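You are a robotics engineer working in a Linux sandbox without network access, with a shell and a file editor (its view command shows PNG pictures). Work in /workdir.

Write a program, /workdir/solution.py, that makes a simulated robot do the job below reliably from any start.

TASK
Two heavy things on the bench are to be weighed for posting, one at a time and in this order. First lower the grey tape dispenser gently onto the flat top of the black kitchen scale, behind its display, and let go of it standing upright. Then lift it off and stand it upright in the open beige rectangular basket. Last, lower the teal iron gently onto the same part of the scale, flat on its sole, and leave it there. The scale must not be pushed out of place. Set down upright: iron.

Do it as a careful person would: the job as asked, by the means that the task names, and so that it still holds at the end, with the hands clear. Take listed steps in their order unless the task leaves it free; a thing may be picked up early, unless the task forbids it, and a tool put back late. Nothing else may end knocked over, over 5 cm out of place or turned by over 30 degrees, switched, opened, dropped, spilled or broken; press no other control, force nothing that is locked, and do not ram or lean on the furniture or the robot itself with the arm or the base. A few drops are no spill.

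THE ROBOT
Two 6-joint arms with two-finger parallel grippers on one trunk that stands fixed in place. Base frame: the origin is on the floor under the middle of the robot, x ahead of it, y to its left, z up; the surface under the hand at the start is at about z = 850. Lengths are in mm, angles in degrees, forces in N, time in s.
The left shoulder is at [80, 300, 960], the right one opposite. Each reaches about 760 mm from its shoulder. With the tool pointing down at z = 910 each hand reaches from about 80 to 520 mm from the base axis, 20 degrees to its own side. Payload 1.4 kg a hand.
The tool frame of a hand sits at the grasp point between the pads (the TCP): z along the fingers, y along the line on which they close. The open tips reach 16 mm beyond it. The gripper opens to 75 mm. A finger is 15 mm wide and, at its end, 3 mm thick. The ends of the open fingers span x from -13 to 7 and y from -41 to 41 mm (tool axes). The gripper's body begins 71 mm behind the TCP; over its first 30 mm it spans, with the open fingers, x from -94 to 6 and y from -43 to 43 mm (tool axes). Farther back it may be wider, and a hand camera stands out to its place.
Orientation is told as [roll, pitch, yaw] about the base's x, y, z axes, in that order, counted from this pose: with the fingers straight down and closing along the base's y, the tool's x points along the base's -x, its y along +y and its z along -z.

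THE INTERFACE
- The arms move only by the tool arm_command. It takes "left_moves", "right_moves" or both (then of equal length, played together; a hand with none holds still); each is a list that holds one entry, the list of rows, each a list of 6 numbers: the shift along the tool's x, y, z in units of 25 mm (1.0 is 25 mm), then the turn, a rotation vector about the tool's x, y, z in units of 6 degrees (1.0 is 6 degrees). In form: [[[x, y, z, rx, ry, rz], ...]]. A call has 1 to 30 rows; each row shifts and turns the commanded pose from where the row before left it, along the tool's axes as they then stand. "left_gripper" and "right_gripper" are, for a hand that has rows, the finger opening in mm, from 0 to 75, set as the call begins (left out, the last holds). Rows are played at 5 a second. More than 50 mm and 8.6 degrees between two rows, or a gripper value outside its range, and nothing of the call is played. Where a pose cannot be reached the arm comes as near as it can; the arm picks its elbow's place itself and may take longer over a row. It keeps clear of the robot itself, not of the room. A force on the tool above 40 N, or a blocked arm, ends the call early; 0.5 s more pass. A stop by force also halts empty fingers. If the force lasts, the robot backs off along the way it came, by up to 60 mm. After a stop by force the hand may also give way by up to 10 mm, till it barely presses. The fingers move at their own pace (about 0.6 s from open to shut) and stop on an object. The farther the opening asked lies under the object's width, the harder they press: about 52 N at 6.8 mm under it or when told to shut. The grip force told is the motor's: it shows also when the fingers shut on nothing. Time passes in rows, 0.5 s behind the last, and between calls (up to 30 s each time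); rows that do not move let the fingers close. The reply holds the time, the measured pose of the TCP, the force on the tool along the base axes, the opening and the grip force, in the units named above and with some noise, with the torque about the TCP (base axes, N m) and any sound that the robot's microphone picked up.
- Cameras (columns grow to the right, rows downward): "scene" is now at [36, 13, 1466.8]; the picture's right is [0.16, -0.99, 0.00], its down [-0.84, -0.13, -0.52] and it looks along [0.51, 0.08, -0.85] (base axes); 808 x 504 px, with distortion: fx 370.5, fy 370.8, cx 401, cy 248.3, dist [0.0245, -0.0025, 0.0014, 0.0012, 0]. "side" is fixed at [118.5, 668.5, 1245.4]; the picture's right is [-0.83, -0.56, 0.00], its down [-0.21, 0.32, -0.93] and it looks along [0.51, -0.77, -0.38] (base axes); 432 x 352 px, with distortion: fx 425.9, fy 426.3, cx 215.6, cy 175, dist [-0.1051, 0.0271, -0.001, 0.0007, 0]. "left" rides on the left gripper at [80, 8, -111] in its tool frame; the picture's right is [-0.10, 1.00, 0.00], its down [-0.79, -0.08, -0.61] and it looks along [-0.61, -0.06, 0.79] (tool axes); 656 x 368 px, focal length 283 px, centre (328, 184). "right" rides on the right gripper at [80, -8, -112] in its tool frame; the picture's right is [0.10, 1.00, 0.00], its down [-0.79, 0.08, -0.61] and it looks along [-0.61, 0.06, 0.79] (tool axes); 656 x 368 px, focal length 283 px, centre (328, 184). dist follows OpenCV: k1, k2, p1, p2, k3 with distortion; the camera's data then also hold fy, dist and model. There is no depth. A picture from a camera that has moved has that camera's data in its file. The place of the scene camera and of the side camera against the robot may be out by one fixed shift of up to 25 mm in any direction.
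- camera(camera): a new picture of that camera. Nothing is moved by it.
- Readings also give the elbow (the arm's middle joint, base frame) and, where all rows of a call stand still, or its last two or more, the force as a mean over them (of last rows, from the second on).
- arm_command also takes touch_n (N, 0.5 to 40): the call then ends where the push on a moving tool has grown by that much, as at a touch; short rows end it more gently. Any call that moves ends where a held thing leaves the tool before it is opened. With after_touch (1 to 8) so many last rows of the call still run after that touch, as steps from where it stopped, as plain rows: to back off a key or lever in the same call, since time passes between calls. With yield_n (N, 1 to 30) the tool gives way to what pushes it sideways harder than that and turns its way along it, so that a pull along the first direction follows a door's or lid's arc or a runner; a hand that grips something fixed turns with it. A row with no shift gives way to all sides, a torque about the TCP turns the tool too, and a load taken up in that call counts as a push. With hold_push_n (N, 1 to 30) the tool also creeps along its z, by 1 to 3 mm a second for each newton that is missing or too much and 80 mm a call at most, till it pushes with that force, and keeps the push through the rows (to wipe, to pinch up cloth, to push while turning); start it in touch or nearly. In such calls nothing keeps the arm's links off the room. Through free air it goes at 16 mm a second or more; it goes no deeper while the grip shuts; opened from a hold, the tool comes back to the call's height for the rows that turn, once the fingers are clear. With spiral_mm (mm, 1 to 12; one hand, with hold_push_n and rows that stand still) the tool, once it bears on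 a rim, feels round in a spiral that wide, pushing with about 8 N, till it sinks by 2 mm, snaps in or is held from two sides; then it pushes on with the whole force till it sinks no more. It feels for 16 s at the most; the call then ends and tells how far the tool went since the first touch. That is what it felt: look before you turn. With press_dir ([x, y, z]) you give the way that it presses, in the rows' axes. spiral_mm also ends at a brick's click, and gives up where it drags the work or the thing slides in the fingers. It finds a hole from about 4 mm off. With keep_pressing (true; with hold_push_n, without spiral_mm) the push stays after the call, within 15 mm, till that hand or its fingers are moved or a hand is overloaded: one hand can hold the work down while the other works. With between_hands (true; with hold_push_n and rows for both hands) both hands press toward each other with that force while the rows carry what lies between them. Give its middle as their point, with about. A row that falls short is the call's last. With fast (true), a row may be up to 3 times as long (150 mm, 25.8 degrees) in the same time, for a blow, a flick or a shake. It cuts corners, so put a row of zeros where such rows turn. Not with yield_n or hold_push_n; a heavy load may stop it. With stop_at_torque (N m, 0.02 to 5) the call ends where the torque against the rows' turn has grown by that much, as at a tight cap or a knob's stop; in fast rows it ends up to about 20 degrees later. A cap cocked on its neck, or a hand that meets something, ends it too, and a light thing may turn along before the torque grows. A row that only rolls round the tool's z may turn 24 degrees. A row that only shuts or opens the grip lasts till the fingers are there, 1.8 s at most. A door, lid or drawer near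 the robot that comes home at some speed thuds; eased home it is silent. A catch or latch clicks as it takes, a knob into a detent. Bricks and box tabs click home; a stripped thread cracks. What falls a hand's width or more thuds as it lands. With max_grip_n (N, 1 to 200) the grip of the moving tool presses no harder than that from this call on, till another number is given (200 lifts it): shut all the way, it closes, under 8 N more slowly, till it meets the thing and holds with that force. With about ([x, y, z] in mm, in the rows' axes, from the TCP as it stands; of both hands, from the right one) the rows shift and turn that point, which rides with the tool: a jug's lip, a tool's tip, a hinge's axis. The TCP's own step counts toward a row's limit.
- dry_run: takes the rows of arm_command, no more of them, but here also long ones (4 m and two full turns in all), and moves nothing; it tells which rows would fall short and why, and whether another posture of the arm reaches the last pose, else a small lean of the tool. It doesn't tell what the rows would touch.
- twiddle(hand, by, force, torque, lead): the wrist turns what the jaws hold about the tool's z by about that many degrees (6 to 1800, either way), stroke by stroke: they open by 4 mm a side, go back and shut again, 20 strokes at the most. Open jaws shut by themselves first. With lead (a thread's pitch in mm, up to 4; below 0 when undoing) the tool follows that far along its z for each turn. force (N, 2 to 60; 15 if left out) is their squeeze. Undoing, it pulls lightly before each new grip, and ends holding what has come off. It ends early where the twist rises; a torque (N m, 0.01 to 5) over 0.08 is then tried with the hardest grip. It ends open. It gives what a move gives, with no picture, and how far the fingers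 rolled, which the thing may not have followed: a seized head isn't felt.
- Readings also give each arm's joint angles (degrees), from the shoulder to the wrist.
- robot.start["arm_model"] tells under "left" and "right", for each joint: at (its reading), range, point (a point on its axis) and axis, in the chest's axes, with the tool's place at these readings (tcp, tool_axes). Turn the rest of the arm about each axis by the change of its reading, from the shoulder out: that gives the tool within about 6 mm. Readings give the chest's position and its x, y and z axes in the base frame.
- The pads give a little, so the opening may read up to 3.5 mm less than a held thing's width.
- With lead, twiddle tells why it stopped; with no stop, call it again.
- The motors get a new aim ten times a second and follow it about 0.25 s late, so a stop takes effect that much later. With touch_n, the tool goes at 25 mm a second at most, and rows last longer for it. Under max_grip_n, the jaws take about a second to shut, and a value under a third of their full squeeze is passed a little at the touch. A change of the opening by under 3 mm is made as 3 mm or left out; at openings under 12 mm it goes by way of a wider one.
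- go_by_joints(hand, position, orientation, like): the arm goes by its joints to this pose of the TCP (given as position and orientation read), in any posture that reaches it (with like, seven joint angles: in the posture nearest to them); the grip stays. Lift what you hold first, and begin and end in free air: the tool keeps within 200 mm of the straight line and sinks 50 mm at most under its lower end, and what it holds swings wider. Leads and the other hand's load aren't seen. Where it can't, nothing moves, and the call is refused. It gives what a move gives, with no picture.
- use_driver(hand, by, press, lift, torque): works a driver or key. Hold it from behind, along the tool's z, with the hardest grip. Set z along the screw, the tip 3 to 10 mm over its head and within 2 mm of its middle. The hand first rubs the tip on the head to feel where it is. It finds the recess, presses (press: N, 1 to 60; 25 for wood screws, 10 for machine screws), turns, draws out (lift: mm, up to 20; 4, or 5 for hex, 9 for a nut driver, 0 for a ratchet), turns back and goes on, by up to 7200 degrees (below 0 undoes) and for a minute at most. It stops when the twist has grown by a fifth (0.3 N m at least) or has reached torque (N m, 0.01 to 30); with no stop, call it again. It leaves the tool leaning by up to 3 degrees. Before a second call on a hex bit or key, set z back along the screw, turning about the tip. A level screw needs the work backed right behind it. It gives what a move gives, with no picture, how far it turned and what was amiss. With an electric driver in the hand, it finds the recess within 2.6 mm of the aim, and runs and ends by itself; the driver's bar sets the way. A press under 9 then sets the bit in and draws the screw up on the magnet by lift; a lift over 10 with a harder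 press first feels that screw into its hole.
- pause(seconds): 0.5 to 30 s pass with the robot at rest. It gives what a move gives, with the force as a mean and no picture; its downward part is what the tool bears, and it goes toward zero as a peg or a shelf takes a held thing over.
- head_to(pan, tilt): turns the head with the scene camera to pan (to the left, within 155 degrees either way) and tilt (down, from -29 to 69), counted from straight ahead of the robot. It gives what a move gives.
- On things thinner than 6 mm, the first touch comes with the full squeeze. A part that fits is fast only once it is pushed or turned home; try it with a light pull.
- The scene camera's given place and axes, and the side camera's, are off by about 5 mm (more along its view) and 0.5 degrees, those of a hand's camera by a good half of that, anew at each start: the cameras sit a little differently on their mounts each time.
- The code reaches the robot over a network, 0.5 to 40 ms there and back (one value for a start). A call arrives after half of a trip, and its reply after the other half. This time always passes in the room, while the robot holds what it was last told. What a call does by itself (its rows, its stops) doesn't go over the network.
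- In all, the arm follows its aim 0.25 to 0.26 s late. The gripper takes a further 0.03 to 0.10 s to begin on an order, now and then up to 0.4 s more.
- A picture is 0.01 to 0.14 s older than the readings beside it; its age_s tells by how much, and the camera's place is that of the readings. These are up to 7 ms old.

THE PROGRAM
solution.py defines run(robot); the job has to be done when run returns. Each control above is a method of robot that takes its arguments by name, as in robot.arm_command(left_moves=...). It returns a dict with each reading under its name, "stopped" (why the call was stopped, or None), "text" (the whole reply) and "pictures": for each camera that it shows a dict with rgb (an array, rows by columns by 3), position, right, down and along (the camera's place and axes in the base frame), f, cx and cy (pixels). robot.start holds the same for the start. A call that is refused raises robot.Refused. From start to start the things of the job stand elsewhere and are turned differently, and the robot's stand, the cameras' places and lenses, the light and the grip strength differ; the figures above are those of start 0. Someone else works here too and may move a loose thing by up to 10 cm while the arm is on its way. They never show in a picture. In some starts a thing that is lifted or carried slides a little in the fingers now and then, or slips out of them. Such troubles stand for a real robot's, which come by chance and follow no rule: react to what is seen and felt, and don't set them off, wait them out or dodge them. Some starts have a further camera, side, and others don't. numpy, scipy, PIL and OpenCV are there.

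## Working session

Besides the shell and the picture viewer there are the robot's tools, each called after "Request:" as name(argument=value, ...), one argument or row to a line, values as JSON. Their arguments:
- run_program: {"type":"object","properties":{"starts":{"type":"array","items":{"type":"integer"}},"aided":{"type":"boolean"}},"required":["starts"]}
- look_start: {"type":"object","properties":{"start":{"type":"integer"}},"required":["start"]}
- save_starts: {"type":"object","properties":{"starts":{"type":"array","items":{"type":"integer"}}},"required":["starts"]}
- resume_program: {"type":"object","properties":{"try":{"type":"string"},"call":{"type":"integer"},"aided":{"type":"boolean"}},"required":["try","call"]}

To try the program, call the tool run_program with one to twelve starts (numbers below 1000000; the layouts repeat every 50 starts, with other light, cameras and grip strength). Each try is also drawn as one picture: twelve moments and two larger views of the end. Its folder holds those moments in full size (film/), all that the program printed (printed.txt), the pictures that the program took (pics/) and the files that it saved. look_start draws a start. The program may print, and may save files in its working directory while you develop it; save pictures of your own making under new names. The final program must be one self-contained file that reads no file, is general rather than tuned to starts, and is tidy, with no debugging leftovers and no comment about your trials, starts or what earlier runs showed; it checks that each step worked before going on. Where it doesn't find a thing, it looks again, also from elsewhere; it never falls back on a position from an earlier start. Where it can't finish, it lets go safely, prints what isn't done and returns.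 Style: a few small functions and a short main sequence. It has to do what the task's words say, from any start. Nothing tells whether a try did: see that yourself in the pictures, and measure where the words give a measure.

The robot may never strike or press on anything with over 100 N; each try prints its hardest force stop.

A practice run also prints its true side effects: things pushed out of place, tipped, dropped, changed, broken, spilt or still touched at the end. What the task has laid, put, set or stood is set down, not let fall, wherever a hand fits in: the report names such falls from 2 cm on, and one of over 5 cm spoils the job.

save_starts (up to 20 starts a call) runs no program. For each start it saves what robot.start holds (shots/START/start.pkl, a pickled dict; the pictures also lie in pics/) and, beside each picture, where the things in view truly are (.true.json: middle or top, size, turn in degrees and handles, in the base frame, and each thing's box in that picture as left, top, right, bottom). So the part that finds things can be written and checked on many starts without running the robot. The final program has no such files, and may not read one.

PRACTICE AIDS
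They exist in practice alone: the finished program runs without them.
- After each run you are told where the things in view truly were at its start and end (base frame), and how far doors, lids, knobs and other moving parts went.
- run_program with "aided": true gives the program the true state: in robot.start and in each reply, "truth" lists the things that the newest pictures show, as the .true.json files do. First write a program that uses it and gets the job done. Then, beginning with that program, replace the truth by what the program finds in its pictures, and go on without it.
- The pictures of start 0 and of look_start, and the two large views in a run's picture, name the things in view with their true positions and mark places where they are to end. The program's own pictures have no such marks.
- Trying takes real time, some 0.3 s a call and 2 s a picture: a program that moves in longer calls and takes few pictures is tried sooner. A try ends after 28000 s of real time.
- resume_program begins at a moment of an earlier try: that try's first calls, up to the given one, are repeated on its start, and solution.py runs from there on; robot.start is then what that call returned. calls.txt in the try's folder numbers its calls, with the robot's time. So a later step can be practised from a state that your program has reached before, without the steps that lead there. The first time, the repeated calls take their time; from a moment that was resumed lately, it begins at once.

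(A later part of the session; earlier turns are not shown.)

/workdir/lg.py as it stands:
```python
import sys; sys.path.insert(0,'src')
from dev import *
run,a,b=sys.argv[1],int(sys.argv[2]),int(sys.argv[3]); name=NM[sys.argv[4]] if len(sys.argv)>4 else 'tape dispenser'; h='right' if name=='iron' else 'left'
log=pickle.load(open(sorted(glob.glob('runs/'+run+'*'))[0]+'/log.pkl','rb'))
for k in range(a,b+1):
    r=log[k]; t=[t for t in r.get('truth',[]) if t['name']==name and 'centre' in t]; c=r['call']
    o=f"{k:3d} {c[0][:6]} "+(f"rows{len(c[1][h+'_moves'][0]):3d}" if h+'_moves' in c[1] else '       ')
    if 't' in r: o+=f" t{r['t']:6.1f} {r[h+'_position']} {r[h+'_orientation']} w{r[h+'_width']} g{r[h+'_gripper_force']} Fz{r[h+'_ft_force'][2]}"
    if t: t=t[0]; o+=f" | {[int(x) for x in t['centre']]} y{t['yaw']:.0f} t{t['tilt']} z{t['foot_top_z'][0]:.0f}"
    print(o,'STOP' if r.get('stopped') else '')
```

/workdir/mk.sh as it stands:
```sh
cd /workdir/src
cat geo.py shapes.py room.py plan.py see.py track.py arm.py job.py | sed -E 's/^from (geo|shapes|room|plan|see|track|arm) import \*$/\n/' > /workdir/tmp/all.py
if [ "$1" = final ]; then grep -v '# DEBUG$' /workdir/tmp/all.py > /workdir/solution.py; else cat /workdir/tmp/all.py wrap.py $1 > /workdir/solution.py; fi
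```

```bash
cd /workdir && sed -n '1,32p' runs/049_start73/out.txt | sed -E 's/\|sc\[[^|]*//; s/\|ba\[[^|S]*//; s/ +/ /g; s/\[ /[/g' | cut -c1-150 | sed -n '12,30p'; python lg.py 049_start73 40 52 | cut -c1-170
```

```text
 27 68.1 relaxed off[0. 0. 0.] [-0. 0. -0.]
 35 90.1 survey |ir[4 -13 0]0 |di[6 -3 0]-1
PLAN left dispenser ['scale', 'basket'] 217.25 [10. 0. 23.] 40 spot [18. 0.] 125
 37 98.3 examine dispenser m0.66 n256 x 0.3 d[1.1 2.1 -0.2] |di[7 -2 0]-1 z850 t0
 39 101.8 examine dispenser m0.71 n355 x 1.4 d[0.8 3.1 0.3] |di[7 -1 0]-0 z850 t0
 !! 107.0 stopped in row 1 (left hand): the force on the tool passed its limit at 40 N (the readings are from after the stop); the commanded pose is n
Trouble: stopped in row 1 (left hand): the force on the tool passed its limit at 40 N (the readings are from after the stop); the commanded pose is no
 44 112.0 touch off[0. 0.3 -6.1] [0.1 -0.3 -0.1]
 45 114.6 borne off[0. 0.3 -6.1] [0.1 -0.3 -0.1]
 46 115.7 relaxed off[0. 0. 0.] [-0. 0. -0.]
 53 131.0 survey |ir[4 -12 0]0 |di[6 -2 0]-1
PLAN left dispenser ['scale', 'basket'] 206.44 [10. 0. 23.] 40 spot [18. 0.] 125
 55 139.0 examine dispenser m0.68 n255 x 0.3 d[0.9 0.2 -1.1] |di[7 -2 0]-1 z850 t0
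 57 142.6 examine dispenser m0.69 n363 x 1.0 d[-0.3 2.3 0.4] |di[7 -1 0]-0 z850 t0
 60 148.2 held dispenser m0.93 n484 x 0.0 d[0. 0. 0.] w58 grip[11. 0.5 22.5] rot[0. -0. 0.] seen ba0.6 |di[8 -1 -1]-1 z850 t0
 63 153.1 held dispenser m0.81 n484 x 0.0 d[0. 0. 0.] w58 grip[11. 0.5 22.5] rot[-0. -0. 0.] seen ba0.6 |di[6 0 1]-1 z894 t1
 65 164.8 over off[-1.6 0. -0.7] [-0.2 0.1 -0.1]
 66 164.8 held dispenser m0.67 n484 x 0.0 d[-0.5 0. 0. ] w58 grip[10.5 0.5 22.5] rot[-0. -0. 0.] seen sc0.9 ba0.4 ir0.7 |di[2 -8 2]-0 z892 t1
 70 171.1 near off[1.7 -0.2 3.6] [-0.3 -0.3 0.2]
 40 arm_co rows 14 t 106.1 [492.4, 235.5, 873.7] [0.0, -41.9, 70.9] w74.9 g0.0 Fz1.7 | [491, 240, 887] y-110 t0 z850 
 41 arm_co rows  3 t 107.0 [492.1, 235.6, 873.5] [0.1, -41.4, 71.0] w57.7 g57.8 Fz0.3 | [491, 240, 886] y-110 t0 z850 STOP
 42 go_by_         t 107.7 [492.1, 235.4, 873.6] [0.1, -41.4, 71.0] w58.4 g0.2 Fz0.2 | [491, 240, 886] y-110 t0 z850 
 43 arm_co rows  8 t 109.9 [492.0, 235.4, 867.9] [-0.3, -41.4, 71.3] w58.1 g0.1 Fz2.4 | [491, 240, 886] y-110 t0 z850 
 44 arm_co rows  8 t 112.0 [492.1, 235.7, 867.5] [-0.2, -41.6, 71.1] w58.1 g0.2 Fz5.5 | [491, 240, 886] y-110 t0 z850 
 45 arm_co rows 10 t 114.6 [492.1, 235.7, 867.5] [-0.2, -41.6, 71.1] w58.1 g0.1 Fz5.4 | [491, 240, 886] y-110 t0 z850 
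 46 arm_co rows  3 t 115.7 [492.0, 235.1, 868.3] [-0.2, -41.7, 71.1] w58.1 g0.2 Fz1.4 | [491, 240, 886] y-110 t0 z850 
 47 arm_co rows  3 t 117.0 [488.7, 236.4, 868.9] [1.0, -41.7, 70.2] w74.9 g0.1 Fz1.1 | [491, 240, 886] y-110 t0 z850 
 48 arm_co rows 19 t 121.4 [443.6, 167.9, 968.2] [0.8, -41.4, 55.6] w74.9 g0.1 Fz0.2 | [491, 240, 886] y-110 t0 z850 
 49 arm_co rows 12 t 124.4 [444.8, 165.4, 1054.4] [-5.8, -47.1, 60.0] w74.9 g0.1 Fz-1.5 | [491, 240, 886] y-110 t0 z850 
 50 arm_co rows 21 t 129.2 [243.2, 519.3, 1079.9] [1.7, -19.2, 52.0] w74.9 g0.1 Fz2.5 | [491, 240, 886] y-110 t0 z850 
 51 go_by_         t 129.9 [248.3, 519.7, 1080.5] [0.2, -20.0, 50.4] w74.9 g0.0 Fz0.2 | [491, 240, 886] y-110 t0 z850 
 52 head_t         t 131.0 [248.3, 519.7, 1080.5] [0.2, -20.0, 50.4] w74.9 g0.0 Fz0.6 | [491, 240, 886] y-110 t0 z850 
```

```bash
cd /workdir && sh mk.sh final && cp solution.py old/final_050.py && awk 'length>130{print FNR": "length}' solution.py; grep -n -i "debug\|note(\|open(\|pickle\|truth\|print(" solution.py; python -c "import solution" && md5sum solution.py
```

```text
1093:    print(f'Trouble: {trouble}.')
1370:            print(f'Not done: {name} to the {supports[0]}.')
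5e4093af6a1da354f6a74fb9d774ef69  solution.py
```

Request:
run_program(
  starts=[30,31,32,33,34,35,36,37,38,39],
)

```text
start 30: the program ran to its end; ended at 392 s after 215 calls; force stops 1, the hardest at 40 N; side effects: none; picture: runs/050_start30/film.png
truly, at the start (base frame, mm): tape dispenser middle [422.0, 165.0, 886.0], turned -29.0 degrees; kitchen scale pan top [478.0, -100.0, 868.0], turned -90.0 degrees; scrap basket top [726.0, 28.0, 856.0], turned 110.0 degrees; iron middle [514.0, -422.0, 926.0], turned -89.0 degrees; felt square middle [442.0, 338.0, 851.0], its own corners [[350.0, 448.0, 851.0], [331.0, 252.0, 851.0], [528.0, 232.0, 852.0], [548.0, 428.0, 851.0]], 100% lying open; kitchen scale tare button middle [374.0, -155.0, 869.0], slid to -0.0 (shut 0.0, open 2.0); iron heat dial middle [514.0, -437.0, 929.0], turned to 0.0 degrees (shut 0.0, open 270.0); kitchen scale middle [460.0, -100.0, 859.0], turned -90.0 degrees; linen square middle [715.0, 336.0, 851.0], its own corners [[606.0, 433.0, 852.0], [615.0, 238.0, 851.0], [812.0, 246.0, 853.0], [803.0, 440.0, 853.0]], 100% lying open; tailors chalk drawer middle [536.0, -53.0, 688.0], slid to 0.0 (shut 0.0, open 382.0); drum carder crank middle [546.0, 620.0, 996.0], turned to 0.0 degrees (shut 0.0, open 360.0); drum carder drum middle [650.0, 620.0, 960.0], turned to 0.0 degrees (shut 0.0, open 360.0); scrap basket middle [726.0, 28.0, 885.0], turned 110.0 degrees
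truly, at the end (base frame, mm): tape dispenser middle [735.0, 29.0, 892.0], turned 134.0 degrees; scrap basket top [726.0, 28.0, 856.0], turned 110.0 degrees; iron middle [473.0, -98.0, 944.0], turned -85.0 degrees; foil board middle [170.0, -750.0, 852.0], turned -180.0 degrees; drum carder crank middle [546.0, 620.0, 996.0], turned to 0.0 degrees (shut 0.0, open 360.0); felt square middle [442.0, 338.0, 851.0], its own corners [[350.0, 448.0, 851.0], [331.0, 252.0, 851.0], [529.0, 231.0, 852.0], [548.0, 428.0, 851.0]], 100% lying open; drum carder drum middle [650.0, 620.0, 960.0], turned to 0.0 degrees (shut 0.0, open 360.0); wool feed board middle [470.0, 820.0, 862.0], turned -90.0 degrees; kitchen scale tare button middle [374.0, -155.0, 869.0], slid to -0.0 (shut 0.0, open 2.0)
truly, parts that move: kitchen scale tare button slides from 0 (shut) to 2 (open) mm: -0 at the start, -0 to -0 on the way, -0 at the end; iron heat dial turns from 0 (shut) to 270 (open) degrees: 0 at the start, 0 to 0 on the way, 0 at the end; tailors chalk drawer slides from 0 (shut) to 382 (open) mm: 0 at the start, 0 to 0 on the way, 0 at the end; drum carder crank turns from 0 (shut) to 360 (open) degrees: 0 at the start, 0 to 0 on the way, 0 at the end; drum carder drum turns from 0 (shut) to 360 (open) degrees: 0 at the start, 0 to 0 on the way, 0 at the end; big beads drawer slides from 0 (shut) to 382 (open) mm: 0 at the start, 0 to 0 on the way, 0 at the end; embossing mill crank turns from 0 (shut) to 1080 (open) degrees: 0 at the start, 0 to 0 on the way, 0 at the end
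Trouble: stopped in row 10 (left hand): the force on the tool passed its limit at 40 N (the readings are from after the stop); the commanded pose is now the measured one.

start 31: the program ran to its end; ended at 304 s after 167 calls; force stops 0; side effects: none; picture: runs/050_start31/film.png
truly, at the start (base frame, mm): tape dispenser middle [431.0, 172.0, 886.0], turned 20.0 degrees; kitchen scale pan top [478.0, -100.0, 868.0], turned -90.0 degrees; scrap basket top [702.0, 69.0, 856.0], turned -12.0 degrees; iron middle [486.0, -399.0, 926.0], turned -154.0 degrees; felt square middle [442.0, 338.0, 851.0], its own corners [[350.0, 448.0, 851.0], [331.0, 252.0, 851.0], [528.0, 232.0, 852.0], [548.0, 428.0, 851.0]], 100% lying open; iron heat dial middle [473.0, -406.0, 929.0], turned to 0.0 degrees (shut 0.0, open 270.0); kitchen scale tare button middle [374.0, -155.0, 869.0], slid to -0.0 (shut 0.0, open 2.0); kitchen scale middle [460.0, -100.0, 859.0], turned -90.0 degrees; linen square middle [715.0, 336.0, 851.0], its own corners [[606.0, 433.0, 852.0], [615.0, 238.0, 851.0], [812.0, 246.0, 853.0], [803.0, 440.0, 853.0]], 100% lying open; tailors chalk drawer middle [536.0, -53.0, 688.0], slid to 0.0 (shut 0.0, open 382.0); scrap basket middle [702.0, 69.0, 885.0], turned -12.0 degrees; drum carder drum middle [650.0, 620.0, 960.0], turned to 0.0 degrees (shut 0.0, open 360.0)
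truly, at the end (base frame, mm): tape dispenser middle [708.0, 64.0, 892.0], turned 168.0 degrees; kitchen scale pan top [478.0, -100.0, 868.0], turned -90.0 degrees; iron middle [467.0, -96.0, 944.0], turned -95.0 degrees; drum carder crank middle [546.0, 620.0, 996.0], turned to 0.0 degrees (shut 0.0, open 360.0); foil board middle [170.0, -750.0, 852.0], turned -180.0 degrees; felt square middle [442.0, 338.0, 851.0], its own corners [[350.0, 448.0, 851.0], [331.0, 252.0, 851.0], [528.0, 232.0, 852.0], [548.0, 428.0, 851.0]], 100% lying open; embossing mill crank middle [50.0, -833.0, 1001.0], turned to 0.0 degrees (shut 0.0, open 1080.0); drum carder drum middle [650.0, 620.0, 960.0], turned to 0.0 degrees (shut 0.0, open 360.0); wool feed board middle [470.0, 820.0, 862.0], turned -90.0 degrees; kitchen scale tare button middle [374.0, -155.0, 869.0], slid to -0.0 (shut 0.0, open 2.0)
truly, parts that move: iron heat dial turns from 0 (shut) to 270 (open) degrees: 0 at the start, 0 to 0 on the way, 0 at the end; kitchen scale tare button slides from 0 (shut) to 2 (open) mm: -0 at the start, -0 to -0 on the way, -0 at the end; tailors chalk drawer slides from 0 (shut) to 382 (open) mm: 0 at the start, 0 to 0 on the way, 0 at the end; drum carder drum turns from 0 (shut) to 360 (open) degrees: 0 at the start, 0 to 0 on the way, 0 at the end; embossing mill crank turns from 0 (shut) to 1080 (open) degrees: 0 at the start, 0 to 0 on the way, 0 at the end; drum carder crank turns from 0 (shut) to 360 (open) degrees: 0 at the start, 0 to 0 on the way, 0 at the end; big beads drawer slides from 0 (shut) to 382 (open) mm: 0 at the start, 0 to 0 on the way, 0 at the end

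start 32: the program ran to its end; ended at 236 s after 162 calls; force stops 0; side effects: none; picture: runs/050_start32/film.png
truly, at the start (base frame, mm): tape dispenser middle [354.0, 272.0, 886.0], turned -154.0 degrees; kitchen scale pan top [478.0, 0.0, 868.0], turned -90.0 degrees; scrap basket top [721.0, 111.0, 856.0], turned 8.0 degrees; iron middle [529.0, -334.0, 926.0], turned -15.0 degrees; felt square middle [442.0, 438.0, 851.0], its own corners [[350.0, 548.0, 851.0], [331.0, 352.0, 851.0], [528.0, 332.0, 852.0], [548.0, 528.0, 851.0]], 100% lying open; iron heat dial middle [543.0, -338.0, 929.0], turned to 0.0 degrees (shut 0.0, open 270.0); kitchen scale tare button middle [374.0, -55.0, 869.0], slid to -0.0 (shut 0.0, open 2.0); linen square middle [715.0, 436.0, 851.0], its own corners [[606.0, 533.0, 852.0], [615.0, 338.0, 851.0], [812.0, 346.0, 853.0], [803.0, 540.0, 853.0]], 100% lying open; scrap basket middle [721.0, 111.0, 885.0], turned 8.0 degrees; kitchen scale middle [460.0, 0.0, 859.0], turned -90.0 degrees; tailors chalk drawer middle [536.0, 47.0, 688.0], slid to 0.0 (shut 0.0, open 382.0); foil board middle [170.0, -650.0, 852.0], turned -180.0 degrees; drum carder crank middle [546.0, 720.0, 996.0], turned to 0.0 degrees (shut 0.0, open 360.0); drum carder drum middle [650.0, 720.0, 960.0], turned to 0.0 degrees (shut 0.0, open 360.0)
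truly, at the end (base frame, mm): tape dispenser middle [720.0, 107.0, 892.0], turned 175.0 degrees; kitchen scale pan top [478.0, 0.0, 868.0], turned -90.0 degrees; iron middle [482.0, 4.0, 944.0], turned 84.0 degrees; foil board middle [170.0, -650.0, 852.0], turned -180.0 degrees; felt square middle [442.0, 438.0, 851.0], its own corners [[350.0, 548.0, 851.0], [331.0, 352.0, 851.0], [528.0, 332.0, 852.0], [548.0, 528.0, 851.0]], 100% lying open; embossing mill crank middle [50.0, -733.0, 1001.0], turned to 0.0 degrees (shut 0.0, open 1080.0); drum carder crank middle [546.0, 720.0, 996.0], turned to 0.0 degrees (shut 0.0, open 360.0); embossing mill bed middle [150.0, -850.0, 885.0], slid to 0.0 (shut 0.0, open 200.0); embossing mill pattern roll middle [50.0, -850.0, 916.0], turned to 0.0 degrees (shut 0.0, open 360.0)
truly, parts that move: iron heat dial turns from 0 (shut) to 270 (open) degrees: 0 at the start, 0 to 0 on the way, 0 at the end; kitchen scale tare button slides from 0 (shut) to 2 (open) mm: -0 at the start, -0 to -0 on the way, -0 at the end; tailors chalk drawer slides from 0 (shut) to 382 (open) mm: 0 at the start, 0 to 0 on the way, 0 at the end; drum carder crank turns from 0 (shut) to 360 (open) degrees: 0 at the start, 0 to 0 on the way, 0 at the end; drum carder drum turns from 0 (shut) to 360 (open) degrees: 0 at the start, 0 to 0 on the way, 0 at the end; embossing mill crank turns from 0 (shut) to 1080 (open) degrees: 0 at the start, 0 to 0 on the way, 0 at the end; embossing mill bed slides from 0 (shut) to 200 (open) mm: 0 at the start, 0 to 0 on the way, 0 at the end; big beads drawer slides from 0 (shut) to 382 (open) mm: 0 at the start, 0 to 0 on the way, 0 at the end
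Trouble: stopped in row 6 (left hand): the arm was blocked; the commanded pose is now the measured one.

start 33: the program ran to its end; ended at 237 s after 143 calls; force stops 0; side effects: none; picture: runs/050_start33/film.png
truly, at the start (base frame, mm): tape dispenser middle [440.0, 217.0, 886.0], turned -6.0 degrees; kitchen scale pan top [478.0, 0.0, 868.0], turned -90.0 degrees; scrap basket top [707.0, 177.0, 856.0], turned 19.0 degrees; iron middle [478.0, -339.0, 926.0], turned 173.0 degrees; iron heat dial middle [463.0, -337.0, 929.0], turned to 0.0 degrees (shut 0.0, open 270.0); felt square middle [442.0, 438.0, 851.0], its own corners [[350.0, 548.0, 851.0], [331.0, 352.0, 851.0], [528.0, 332.0, 852.0], [548.0, 528.0, 851.0]], 100% lying open; kitchen scale tare button middle [374.0, -55.0, 869.0], slid to -0.0 (shut 0.0, open 2.0); kitchen scale middle [460.0, 0.0, 859.0], turned -90.0 degrees; scrap basket middle [707.0, 177.0, 885.0], turned 19.0 degrees; linen square middle [715.0, 436.0, 851.0], its own corners [[606.0, 533.0, 852.0], [615.0, 338.0, 851.0], [812.0, 346.0, 853.0], [803.0, 540.0, 853.0]], 100% lying open; tailors chalk drawer middle [536.0, 47.0, 688.0], slid to 0.0 (shut 0.0, open 382.0)
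truly, at the end (base frame, mm): tape dispenser middle [688.0, 181.0, 892.0], turned 19.0 degrees; kitchen scale pan top [478.0, 0.0, 868.0], turned -90.0 degrees; scrap basket top [706.0, 177.0, 856.0], turned 19.0 degrees; iron middle [475.0, -11.0, 944.0], turned -94.0 degrees; foil board middle [170.0, -650.0, 852.0], turned -180.0 degrees; felt square middle [442.0, 438.0, 851.0], its own corners [[350.0, 548.0, 851.0], [331.0, 352.0, 851.0], [528.0, 332.0, 852.0], [548.0, 528.0, 851.0]], 100% lying open; drum carder crank middle [546.0, 720.0, 996.0], turned to 0.0 degrees (shut 0.0, open 360.0); embossing mill bed middle [150.0, -850.0, 885.0], slid to 0.0 (shut 0.0, open 200.0); embossing mill pattern roll middle [50.0, -850.0, 916.0], turned to 0.0 degrees (shut 0.0, open 360.0)
truly, parts that move: iron heat dial turns from 0 (shut) to 270 (open) degrees: 0 at the start, 0 to 0 on the way, 0 at the end; kitchen scale tare button slides from 0 (shut) to 2 (open) mm: -0 at the start, -0 to -0 on the way, -0 at the end; tailors chalk drawer slides from 0 (shut) to 382 (open) mm: 0 at the start, 0 to 0 on the way, 0 at the end; drum carder crank turns from 0 (shut) to 360 (open) degrees: 0 at the start, 0 to 0 on the way, 0 at the end; big beads drawer slides from 0 (shut) to 382 (open) mm: 0 at the start, 0 to 0 on the way, 0 at the end; embossing mill crank turns from 0 (shut) to 1080 (open) degrees: 0 at the start, 0 to 0 on the way, 0 at the end; embossing mill bed slides from 0 (shut) to 200 (open) mm: 0 at the start, 0 to 0 on the way, 0 at the end; embossing mill pattern roll turns from 0 (shut) to 360 (open) degrees: 0 at the start, 0 to 0 on the way, 0 at the end

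start 34: the program ran to its end; ended at 233 s after 135 calls; force stops 0; side effects: none; picture: runs/050_start34/film.png
truly, at the start (base frame, mm): tape dispenser middle [419.0, 46.0, 886.0], turned -84.0 degrees; kitchen scale pan top [478.0, -150.0, 868.0], turned -90.0 degrees; scrap basket top [735.0, -14.0, 856.0], turned 30.0 degrees; iron middle [443.0, -377.0, 926.0], turned -147.0 degrees; felt square middle [442.0, 288.0, 851.0], its own corners [[350.0, 398.0, 851.0], [331.0, 202.0, 851.0], [528.0, 182.0, 852.0], [548.0, 378.0, 851.0]], 100% lying open; kitchen scale tare button middle [374.0, -205.0, 869.0], slid to -0.0 (shut 0.0, open 2.0); iron heat dial middle [430.0, -385.0, 929.0], turned to 0.0 degrees (shut 0.0, open 270.0); kitchen scale middle [460.0, -150.0, 859.0], turned -90.0 degrees; linen square middle [715.0, 286.0, 851.0], its own corners [[606.0, 383.0, 852.0], [615.0, 188.0, 851.0], [812.0, 196.0, 853.0], [803.0, 390.0, 853.0]], 100% lying open; drum carder crank middle [546.0, 570.0, 996.0], turned to 0.0 degrees (shut 0.0, open 360.0); tailors chalk drawer middle [536.0, -103.0, 688.0], slid to 0.0 (shut 0.0, open 382.0); drum carder drum middle [650.0, 570.0, 960.0], turned to 0.0 degrees (shut 0.0, open 360.0)
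truly, at the end (base frame, mm): tape dispenser middle [734.0, -8.0, 892.0], turned -132.0 degrees; kitchen scale pan top [478.0, -150.0, 868.0], turned -90.0 degrees; iron middle [484.0, -147.0, 944.0], turned -96.0 degrees; drum carder crank middle [546.0, 570.0, 996.0], turned to 0.0 degrees (shut 0.0, open 360.0); felt square middle [442.0, 288.0, 851.0], its own corners [[350.0, 398.0, 851.0], [331.0, 202.0, 851.0], [528.0, 182.0, 852.0], [548.0, 378.0, 851.0]], 100% lying open; foil board middle [170.0, -800.0, 852.0], turned -180.0 degrees; kitchen scale tare button middle [374.0, -205.0, 869.0], slid to -0.0 (shut 0.0, open 2.0); wool feed board middle [470.0, 770.0, 862.0], turned -90.0 degrees; drum carder drum middle [650.0, 570.0, 960.0], turned to 0.0 degrees (shut 0.0, open 360.0); iron heat dial middle [482.0, -161.0, 947.0], turned to 0.0 degrees (shut 0.0, open 270.0)
truly, parts that move: kitchen scale tare button slides from 0 (shut) to 2 (open) mm: -0 at the start, -0 to -0 on the way, -0 at the end; iron heat dial turns from 0 (shut) to 270 (open) degrees: 0 at the start, 0 to 0 on the way, 0 at the end; drum carder crank turns from 0 (shut) to 360 (open) degrees: 0 at the start, 0 to 0 on the way, 0 at the end; tailors chalk drawer slides from 0 (shut) to 382 (open) mm: 0 at the start, 0 to 0 on the way, 0 at the end; drum carder drum turns from 0 (shut) to 360 (open) degrees: 0 at the start, 0 to 0 on the way, 0 at the end; big beads drawer slides from 0 (shut) to 382 (open) mm: 0 at the start, 0 to 0 on the way, 0 at the end

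start 35: the program ran to its end; ended at 284 s after 174 calls; force stops 0; side effects: none; picture: runs/050_start35/film.png
truly, at the start (base frame, mm): tape dispenser middle [402.0, 191.0, 886.0], turned 130.0 degrees; kitchen scale pan top [478.0, 0.0, 868.0], turned -90.0 degrees; scrap basket top [691.0, 146.0, 856.0], turned -102.0 degrees; iron middle [578.0, -324.0, 926.0], turned 123.0 degrees; felt square middle [442.0, 438.0, 851.0], its own corners [[350.0, 548.0, 851.0], [331.0, 352.0, 851.0], [528.0, 332.0, 852.0], [548.0, 528.0, 851.0]], 100% lying open; iron heat dial middle [570.0, -311.0, 929.0], turned to 0.0 degrees (shut 0.0, open 270.0); kitchen scale tare button middle [374.0, -55.0, 869.0], slid to -0.0 (shut 0.0, open 2.0); kitchen scale middle [460.0, 0.0, 859.0], turned -90.0 degrees; scrap basket middle [691.0, 146.0, 885.0], turned -102.0 degrees; linen square middle [715.0, 436.0, 851.0], its own corners [[606.0, 533.0, 852.0], [615.0, 338.0, 851.0], [812.0, 346.0, 853.0], [803.0, 540.0, 853.0]], 100% lying open; tailors chalk drawer middle [536.0, 47.0, 688.0], slid to 0.0 (shut 0.0, open 382.0); foil board middle [170.0, -650.0, 852.0], turned -180.0 degrees
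truly, at the end (base frame, mm): tape dispenser middle [688.0, 141.0, 892.0], turned 168.0 degrees; kitchen scale pan top [478.0, 0.0, 868.0], turned -90.0 degrees; iron middle [475.0, -15.0, 944.0], turned -99.0 degrees; foil board middle [170.0, -650.0, 852.0], turned -180.0 degrees; felt square middle [442.0, 438.0, 851.0], its own corners [[350.0, 548.0, 851.0], [331.0, 352.0, 851.0], [528.0, 332.0, 852.0], [548.0, 528.0, 851.0]], 100% lying open; drum carder crank middle [546.0, 720.0, 996.0], turned to 0.0 degrees (shut 0.0, open 360.0); embossing mill bed middle [150.0, -850.0, 885.0], slid to 0.0 (shut 0.0, open 200.0)
truly, parts that move: iron heat dial turns from 0 (shut) to 270 (open) degrees: 0 at the start, 0 to 0 on the way, 0 at the end; kitchen scale tare button slides from 0 (shut) to 2 (open) mm: -0 at the start, -0 to -0 on the way, -0 at the end; tailors chalk drawer slides from 0 (shut) to 382 (open) mm: 0 at the start, 0 to 0 on the way, 0 at the end; drum carder crank turns from 0 (shut) to 360 (open) degrees: 0 at the start, 0 to 0 on the way, 0 at the end; embossing mill crank turns from 0 (shut) to 1080 (open) degrees: 0 at the start, 0 to 0 on the way, 0 at the end; embossing mill bed slides from 0 (shut) to 200 (open) mm: 0 at the start, 0 to 0 on the way, 0 at the end; embossing mill pattern roll turns from 0 (shut) to 360 (open) degrees: 0 at the start, 0 to 0 on the way, 0 at the end; big beads drawer slides from 0 (shut) to 382 (open) mm: 0 at the start, 0 to 0 on the way, 0 at the end
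Trouble: the held thing left the tool.
Trouble: the dispenser is not in the hand.

start 36: the program ran to its end; ended at 293 s after 152 calls; force stops 0; side effects: none; picture: runs/050_start36/film.png
truly, at the start (base frame, mm): tape dispenser middle [441.0, 131.0, 886.0], turned -87.0 degrees; kitchen scale pan top [478.0, -100.0, 868.0], turned -90.0 degrees; scrap basket top [699.0, 37.0, 856.0], turned 76.0 degrees; iron middle [454.0, -337.0, 926.0], turned -162.0 degrees; felt square middle [442.0, 338.0, 851.0], its own corners [[350.0, 448.0, 851.0], [331.0, 252.0, 851.0], [528.0, 232.0, 852.0], [548.0, 428.0, 851.0]], 100% lying open; kitchen scale tare button middle [374.0, -155.0, 869.0], slid to -0.0 (shut 0.0, open 2.0); iron heat dial middle [440.0, -342.0, 929.0], turned to 0.0 degrees (shut 0.0, open 270.0); kitchen scale middle [460.0, -100.0, 859.0], turned -90.0 degrees; linen square middle [715.0, 336.0, 851.0], its own corners [[606.0, 433.0, 852.0], [615.0, 238.0, 851.0], [812.0, 246.0, 853.0], [803.0, 440.0, 853.0]], 100% lying open; tailors chalk drawer middle [536.0, -53.0, 688.0], slid to 0.0 (shut 0.0, open 382.0); drum carder crank middle [546.0, 620.0, 996.0], turned to 0.0 degrees (shut 0.0, open 360.0); scrap basket middle [699.0, 37.0, 885.0], turned 76.0 degrees; drum carder drum middle [650.0, 620.0, 960.0], turned to 0.0 degrees (shut 0.0, open 360.0)
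truly, at the end (base frame, mm): tape dispenser middle [699.0, 35.0, 892.0], turned -123.0 degrees; kitchen scale pan top [478.0, -100.0, 868.0], turned -90.0 degrees; scrap basket top [699.0, 37.0, 856.0], turned 76.0 degrees; iron middle [474.0, -99.0, 944.0], turned -94.0 degrees; drum carder crank middle [546.0, 620.0, 996.0], turned to 0.0 degrees (shut 0.0, open 360.0); foil board middle [170.0, -750.0, 852.0], turned -180.0 degrees; felt square middle [442.0, 338.0, 851.0], its own corners [[350.0, 448.0, 851.0], [331.0, 252.0, 851.0], [528.0, 232.0, 852.0], [548.0, 428.0, 851.0]], 100% lying open; drum carder drum middle [650.0, 620.0, 960.0], turned to 0.0 degrees (shut 0.0, open 360.0); wool feed board middle [470.0, 820.0, 862.0], turned -90.0 degrees; kitchen scale tare button middle [374.0, -155.0, 869.0], slid to -0.0 (shut 0.0, open 2.0)
truly, parts that move: kitchen scale tare button slides from 0 (shut) to 2 (open) mm: -0 at the start, -0 to -0 on the way, -0 at the end; iron heat dial turns from 0 (shut) to 270 (open) degrees: 0 at the start, 0 to 0 on the way, 0 at the end; tailors chalk drawer slides from 0 (shut) to 382 (open) mm: 0 at the start, 0 to 0 on the way, 0 at the end; drum carder crank turns from 0 (shut) to 360 (open) degrees: 0 at the start, 0 to 0 on the way, 0 at the end; drum carder drum turns from 0 (shut) to 360 (open) degrees: 0 at the start, 0 to 0 on the way, 0 at the end; big beads drawer slides from 0 (shut) to 382 (open) mm: 0 at the start, 0 to 0 on the way, 0 at the end
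Trouble: the held thing left the tool.
Trouble: the dispenser is not in the hand.

start 37: the program ran to its end; ended at 311 s after 189 calls; force stops 0; side effects: none; picture: runs/050_start37/film.png
truly, at the start (base frame, mm): tape dispenser middle [437.0, 187.0, 886.0], turned -178.0 degrees; kitchen scale pan top [478.0, 0.0, 868.0], turned -90.0 degrees; scrap basket top [727.0, 189.0, 856.0], turned -58.0 degrees; iron middle [507.0, -267.0, 926.0], turned -161.0 degrees; felt square middle [442.0, 438.0, 851.0], its own corners [[350.0, 548.0, 851.0], [331.0, 352.0, 851.0], [528.0, 332.0, 852.0], [548.0, 528.0, 851.0]], 100% lying open; foil board middle [170.0, -650.0, 852.0], turned -180.0 degrees; embossing mill crank middle [50.0, -733.0, 1001.0], turned to 0.0 degrees (shut 0.0, open 1080.0); iron heat dial middle [493.0, -272.0, 929.0], turned to 0.0 degrees (shut 0.0, open 270.0); kitchen scale middle [460.0, 0.0, 859.0], turned -90.0 degrees; kitchen scale tare button middle [374.0, -55.0, 869.0], slid to -0.0 (shut 0.0, open 2.0); foil board middle [-70.0, -650.0, 852.0], turned -180.0 degrees; embossing mill bed middle [150.0, -850.0, 885.0], slid to 0.0 (shut 0.0, open 200.0); embossing mill pattern roll middle [50.0, -850.0, 916.0], turned to 0.0 degrees (shut 0.0, open 360.0)
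truly, at the end (base frame, mm): tape dispenser middle [729.0, 192.0, 892.0], turned 140.0 degrees; kitchen scale pan top [478.0, 0.0, 868.0], turned -90.0 degrees; scrap basket top [727.0, 189.0, 856.0], turned -58.0 degrees; iron middle [478.0, -16.0, 944.0], turned -94.0 degrees; foil board middle [170.0, -650.0, 852.0], turned -180.0 degrees; embossing mill crank middle [50.0, -733.0, 1001.0], turned to 0.0 degrees (shut 0.0, open 1080.0); felt square middle [442.0, 438.0, 851.0], its own corners [[350.0, 548.0, 851.0], [331.0, 352.0, 851.0], [528.0, 332.0, 852.0], [548.0, 528.0, 851.0]], 100% lying open; drum carder crank middle [546.0, 720.0, 996.0], turned to 0.0 degrees (shut 0.0, open 360.0); embossing mill bed middle [150.0, -850.0, 885.0], slid to 0.0 (shut 0.0, open 200.0); embossing mill pattern roll middle [50.0, -850.0, 916.0], turned to 0.0 degrees (shut 0.0, open 360.0)
truly, parts that move: embossing mill crank turns from 0 (shut) to 1080 (open) degrees: 0 at the start, 0 to 0 on the way, 0 at the end; iron heat dial turns from 0 (shut) to 270 (open) degrees: 0 at the start, 0 to 0 on the way, 0 at the end; kitchen scale tare button slides from 0 (shut) to 2 (open) mm: -0 at the start, -0 to -0 on the way, -0 at the end; embossing mill bed slides from 0 (shut) to 200 (open) mm: 0 at the start, 0 to 0 on the way, 0 at the end; embossing mill pattern roll turns from 0 (shut) to 360 (open) degrees: 0 at the start, 0 to 0 on the way, 0 at the end; drum carder crank turns from 0 (shut) to 360 (open) degrees: 0 at the start, 0 to 0 on the way, 0 at the end; tailors chalk drawer slides from 0 (shut) to 382 (open) mm: 0 at the start, 0 to 0 on the way, 0 at the end; big beads drawer slides from 0 (shut) to 382 (open) mm: 0 at the start, 0 to 0 on the way,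 0 at the end
Trouble: the dispenser is not where it was.
Trouble: the held thing left the tool.
Trouble: the iron is not in the hand.
Trouble: the scale is out of place.

start 38: the program ran to its end; ended at 280 s after 189 calls; force stops 0; side effects: none; picture: runs/050_start38/film.png
truly, at the start (base frame, mm): tape dispenser middle [430.0, 246.0, 886.0], turned -89.0 degrees; kitchen scale pan top [478.0, 0.0, 868.0], turned -90.0 degrees; scrap basket top [725.0, 137.0, 856.0], turned -119.0 degrees; iron middle [573.0, -334.0, 926.0], turned -61.0 degrees; iron heat dial middle [580.0, -347.0, 929.0], turned to 0.0 degrees (shut 0.0, open 270.0); felt square middle [442.0, 438.0, 851.0], its own corners [[350.0, 548.0, 851.0], [331.0, 352.0, 851.0], [528.0, 332.0, 852.0], [548.0, 528.0, 851.0]], 100% lying open; kitchen scale tare button middle [374.0, -55.0, 869.0], slid to -0.0 (shut 0.0, open 2.0); kitchen scale middle [460.0, 0.0, 859.0], turned -90.0 degrees; tailors chalk drawer middle [536.0, 47.0, 688.0], slid to 0.0 (shut 0.0, open 382.0); foil board middle [170.0, -650.0, 852.0], turned -180.0 degrees; linen square middle [715.0, 436.0, 851.0], its own corners [[606.0, 533.0, 852.0], [615.0, 338.0, 851.0], [812.0, 346.0, 853.0], [803.0, 540.0, 853.0]], 100% lying open; scrap basket middle [725.0, 137.0, 885.0], turned -119.0 degrees
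truly, at the end (base frame, mm): tape dispenser middle [720.0, 125.0, 892.0], turned 152.0 degrees; kitchen scale pan top [478.0, 0.0, 868.0], turned -90.0 degrees; iron middle [477.0, -7.0, 944.0], turned 81.0 degrees; foil board middle [170.0, -650.0, 852.0], turned -180.0 degrees; felt square middle [442.0, 438.0, 851.0], its own corners [[350.0, 548.0, 851.0], [331.0, 352.0, 851.0], [528.0, 332.0, 852.0], [548.0, 528.0, 851.0]], 100% lying open; drum carder crank middle [546.0, 720.0, 996.0], turned to 0.0 degrees (shut 0.0, open 360.0); embossing mill bed middle [150.0, -850.0, 885.0], slid to 0.0 (shut 0.0, open 200.0); foil board middle [-70.0, -650.0, 852.0], turned -180.0 degrees; embossing mill pattern roll middle [50.0, -850.0, 916.0], turned to 0.0 degrees (shut 0.0, open 360.0)
truly, parts that move: iron heat dial turns from 0 (shut) to 270 (open) degrees: 0 at the start, 0 to 0 on the way, 0 at the end; kitchen scale tare button slides from 0 (shut) to 2 (open) mm: -0 at the start, -0 to -0 on the way, -0 at the end; tailors chalk drawer slides from 0 (shut) to 382 (open) mm: 0 at the start, 0 to 0 on the way, 0 at the end; drum carder crank turns from 0 (shut) to 360 (open) degrees: 0 at the start, 0 to 0 on the way, 0 at the end; embossing mill bed slides from 0 (shut) to 200 (open) mm: 0 at the start, 0 to 0 on the way, 0 at the end; embossing mill pattern roll turns from 0 (shut) to 360 (open) degrees: 0 at the start, 0 to 0 on the way, 0 at the end; big beads drawer slides from 0 (shut) to 382 (open) mm: 0 at the start, 0 to 0 on the way, 0 at the end; embossing mill crank turns from 0 (shut) to 1080 (open) degrees: 0 at the start, 0 to 0 on the way, 0 at the end
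Trouble: the iron is not where it was.

start 39: the program ran to its end; ended at 319 s after 201 calls; force stops 0; side effects: none; picture: runs/050_start39/film.png
truly, at the start (base frame, mm): tape dispenser middle [387.0, 149.0, 886.0], turned -177.0 degrees; kitchen scale pan top [478.0, -100.0, 868.0], turned -90.0 degrees; scrap basket top [753.0, 97.0, 856.0], turned 173.0 degrees; iron middle [591.0, -383.0, 926.0], turned 110.0 degrees; felt square middle [442.0, 338.0, 851.0], its own corners [[350.0, 448.0, 851.0], [331.0, 252.0, 851.0], [528.0, 232.0, 852.0], [548.0, 428.0, 851.0]], 100% lying open; kitchen scale tare button middle [374.0, -155.0, 869.0], slid to -0.0 (shut 0.0, open 2.0); iron heat dial middle [586.0, -369.0, 929.0], turned to 0.0 degrees (shut 0.0, open 270.0); kitchen scale middle [460.0, -100.0, 859.0], turned -90.0 degrees; linen square middle [715.0, 336.0, 851.0], its own corners [[606.0, 433.0, 852.0], [615.0, 238.0, 851.0], [812.0, 246.0, 853.0], [803.0, 440.0, 853.0]], 100% lying open; tailors chalk drawer middle [536.0, -53.0, 688.0], slid to 0.0 (shut 0.0, open 382.0); scrap basket middle [753.0, 97.0, 885.0], turned 173.0 degrees; drum carder drum middle [650.0, 620.0, 960.0], turned to 0.0 degrees (shut 0.0, open 360.0)
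truly, at the end (base frame, mm): tape dispenser middle [759.0, 105.0, 892.0], turned 172.0 degrees; kitchen scale pan top [478.0, -100.0, 868.0], turned -90.0 degrees; iron middle [479.0, -99.0, 944.0], turned 102.0 degrees; drum carder crank middle [546.0, 620.0, 996.0], turned to 0.0 degrees (shut 0.0, open 360.0); foil board middle [170.0, -750.0, 852.0], turned -180.0 degrees; felt square middle [442.0, 338.0, 851.0], its own corners [[350.0, 448.0, 851.0], [331.0, 252.0, 851.0], [528.0, 232.0, 852.0], [548.0, 428.0, 851.0]], 100% lying open; drum carder drum middle [650.0, 620.0, 960.0], turned to 0.0 degrees (shut 0.0, open 360.0); wool feed board middle [470.0, 820.0, 862.0], turned -90.0 degrees; kitchen scale tare button middle [374.0, -155.0, 869.0], slid to -0.0 (shut 0.0, open 2.0)
truly, parts that move: kitchen scale tare button slides from 0 (shut) to 2 (open) mm: -0 at the start, -0 to -0 on the way, -0 at the end; iron heat dial turns from 0 (shut) to 270 (open) degrees: 0 at the start, 0 to 0 on the way, 0 at the end; tailors chalk drawer slides from 0 (shut) to 382 (open) mm: 0 at the start, 0 to 0 on the way, 0 at the end; drum carder drum turns from 0 (shut) to 360 (open) degrees: 0 at the start, 0 to 0 on the way, 0 at the end; drum carder crank turns from 0 (shut) to 360 (open) degrees: 0 at the start, 0 to 0 on the way, 0 at the end; big beads drawer slides from 0 (shut) to 382 (open) mm: 0 at the start, 0 to 0 on the way, 0 at the end; embossing mill crank turns from 0 (shut) to 1080 (open) degrees: 0 at the start, 0 to 0 on the way, 0 at the end
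Trouble: the dispenser is not where it was.
Trouble: the held thing left the tool.
Trouble: the dispenser is not in the hand.
```

```bash
cd /workdir && md5sum solution.py && ls && ls -d runs/* tries/* 2>/dev/null | tail -20; cat s.sh; cat mk.sh
```

```text
5e4093af6a1da354f6a74fb9d774ef69  solution.py
a1.py
a2.py
a3.py
a4.py
a5.py
a6.py
a7.py
a8.py
a9.py
b1.py
b2.py
b3.py
c1.py
c2.py
c3.py
c4.py
c5.py
calib.py
cs.py
cstat.py
data.py
e1.py
e2.py
e3.py
e4.py
e5.py
ed.py
fin.py
fr.py
fr2.py
hc.py
kin.py
lag.py
lag2.py
lag3.py
lag4.py
lag5.py
lag6.py
lg.py
lj.py
lj2.py
mk.sh
mkpairs.py
mkset.py
models.py
mont.py
o.sh
ol.py
old
olv.py
p1.py
p2.py
pics
q1.py
q2.py
q3.py
q4.py
q5.py
q6.py
q7.py
q8.py
rp.py
runs
s.sh
shots
showc.py
solution.py
src
start0
t1.py
t2.py
t3.py
t4.py
t5.py
t6.py
tab.py
tmp
vis.py
vs.py
vw.py
x1.py
x2.py
x3.py
x4.py
x5.py
x6.py
x7.py
x8.py
xlib.py
runs/045_start23
runs/046_start23
runs/047_start25
runs/048_start25
runs/049_start123
runs/049_start165
runs/049_start166
runs/049_start173
runs/049_start73
runs/049_start78
runs/050_start30
runs/050_start31
runs/050_start32
runs/050_start33
runs/050_start34
runs/050_start35
runs/050_start36
runs/050_start37
runs/050_start38
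runs/050_start39
# very short view: plans, troubles, surveys
for d in runs/$1*; do echo "== $d"; grep -E "PLAN|Trouble|!!|SCALE|LEAN|END|Error|review|Traceback|not done|${2:-NOTHING}" $d/out.txt | sed -E 's/\|sc\[[^|]*//; s/ +/ /g; s/\[ /[/g; s/stopped in row/row/; s/; the commanded pose.*//; s/dispenser/D/g; s/ x ?[0-9.]+ d\[[^]]*\]//; s/\. / /g; s/\.\]/]/g' | cut -c1-130; done
cd /workdir/src
cat geo.py shapes.py room.py plan.py see.py track.py arm.py job.py | sed -E 's/^from (geo|shapes|room|plan|see|track|arm) import \*$/\n/' > /workdir/tmp/all.py
if [ "$1" = final ]; then grep -v '# DEBUG$' /workdir/tmp/all.py > /workdir/solution.py; else cat /workdir/tmp/all.py wrap.py $1 > /workdir/solution.py; fi
```

```bash
cd /workdir && ls runs/050_start30 runs/050_start30/film; for s in 30 32 37; do echo "== $s"; cat runs/050_start$s/printed.txt; done; cat mont.py
```

```text
runs/050_start30:
calls.txt
film
film.png
pics
printed.txt
solution.py

runs/050_start30/film:
00_0s.png
01_31s.png
02_61s.png
03_89s.png
04_107s.png
05_138s.png
06_166s.png
07_207s.png
08_251s.png
09_299s.png
10_361s.png
11_392s.png
== 30
Trouble: stopped in row 10 (left hand): the force on the tool passed its limit at 40 N (the readings are from after the stop); the commanded pose is now the measured one.
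== 32
Trouble: stopped in row 6 (left hand): the arm was blocked; the commanded pose is now the measured one.
== 37
Trouble: the dispenser is not where it was.
Trouble: the held thing left the tool.
Trouble: the iron is not in the hand.
Trouble: the scale is out of place.
import sys, cv2, numpy as np
def mont(files, out, cols=2, scale=1.0, labels=None):
    ims=[]
    for i,f in enumerate(files):
        im=cv2.imread(f) if isinstance(f,str) else f.copy()
        if im is None: continue
        im=cv2.resize(im,None,fx=scale,fy=scale,interpolation=cv2.INTER_AREA if scale<1 else cv2.INTER_CUBIC)
        lab=labels[i] if labels else (f[-40:] if isinstance(f,str) else '')
        cv2.putText(im,str(lab),(5,15),0,0.5,(0,0,255),1)
        ims.append(im)
    h=max(i.shape[0] for i in ims); w=max(i.shape[1] for i in ims)
    rows=(len(ims)+cols-1)//cols
    M=np.zeros((rows*h,cols*w,3),np.uint8)
    for k,im in enumerate(ims):
        M[k//cols*h:k//cols*h+im.shape[0],k%cols*w:k%cols*w+im.shape[1]]=im
    cv2.imwrite(out,M)
if __name__=='__main__':
    mont(sys.argv[4:],sys.argv[1],int(sys.argv[2]),float(sys.argv[3]))
```

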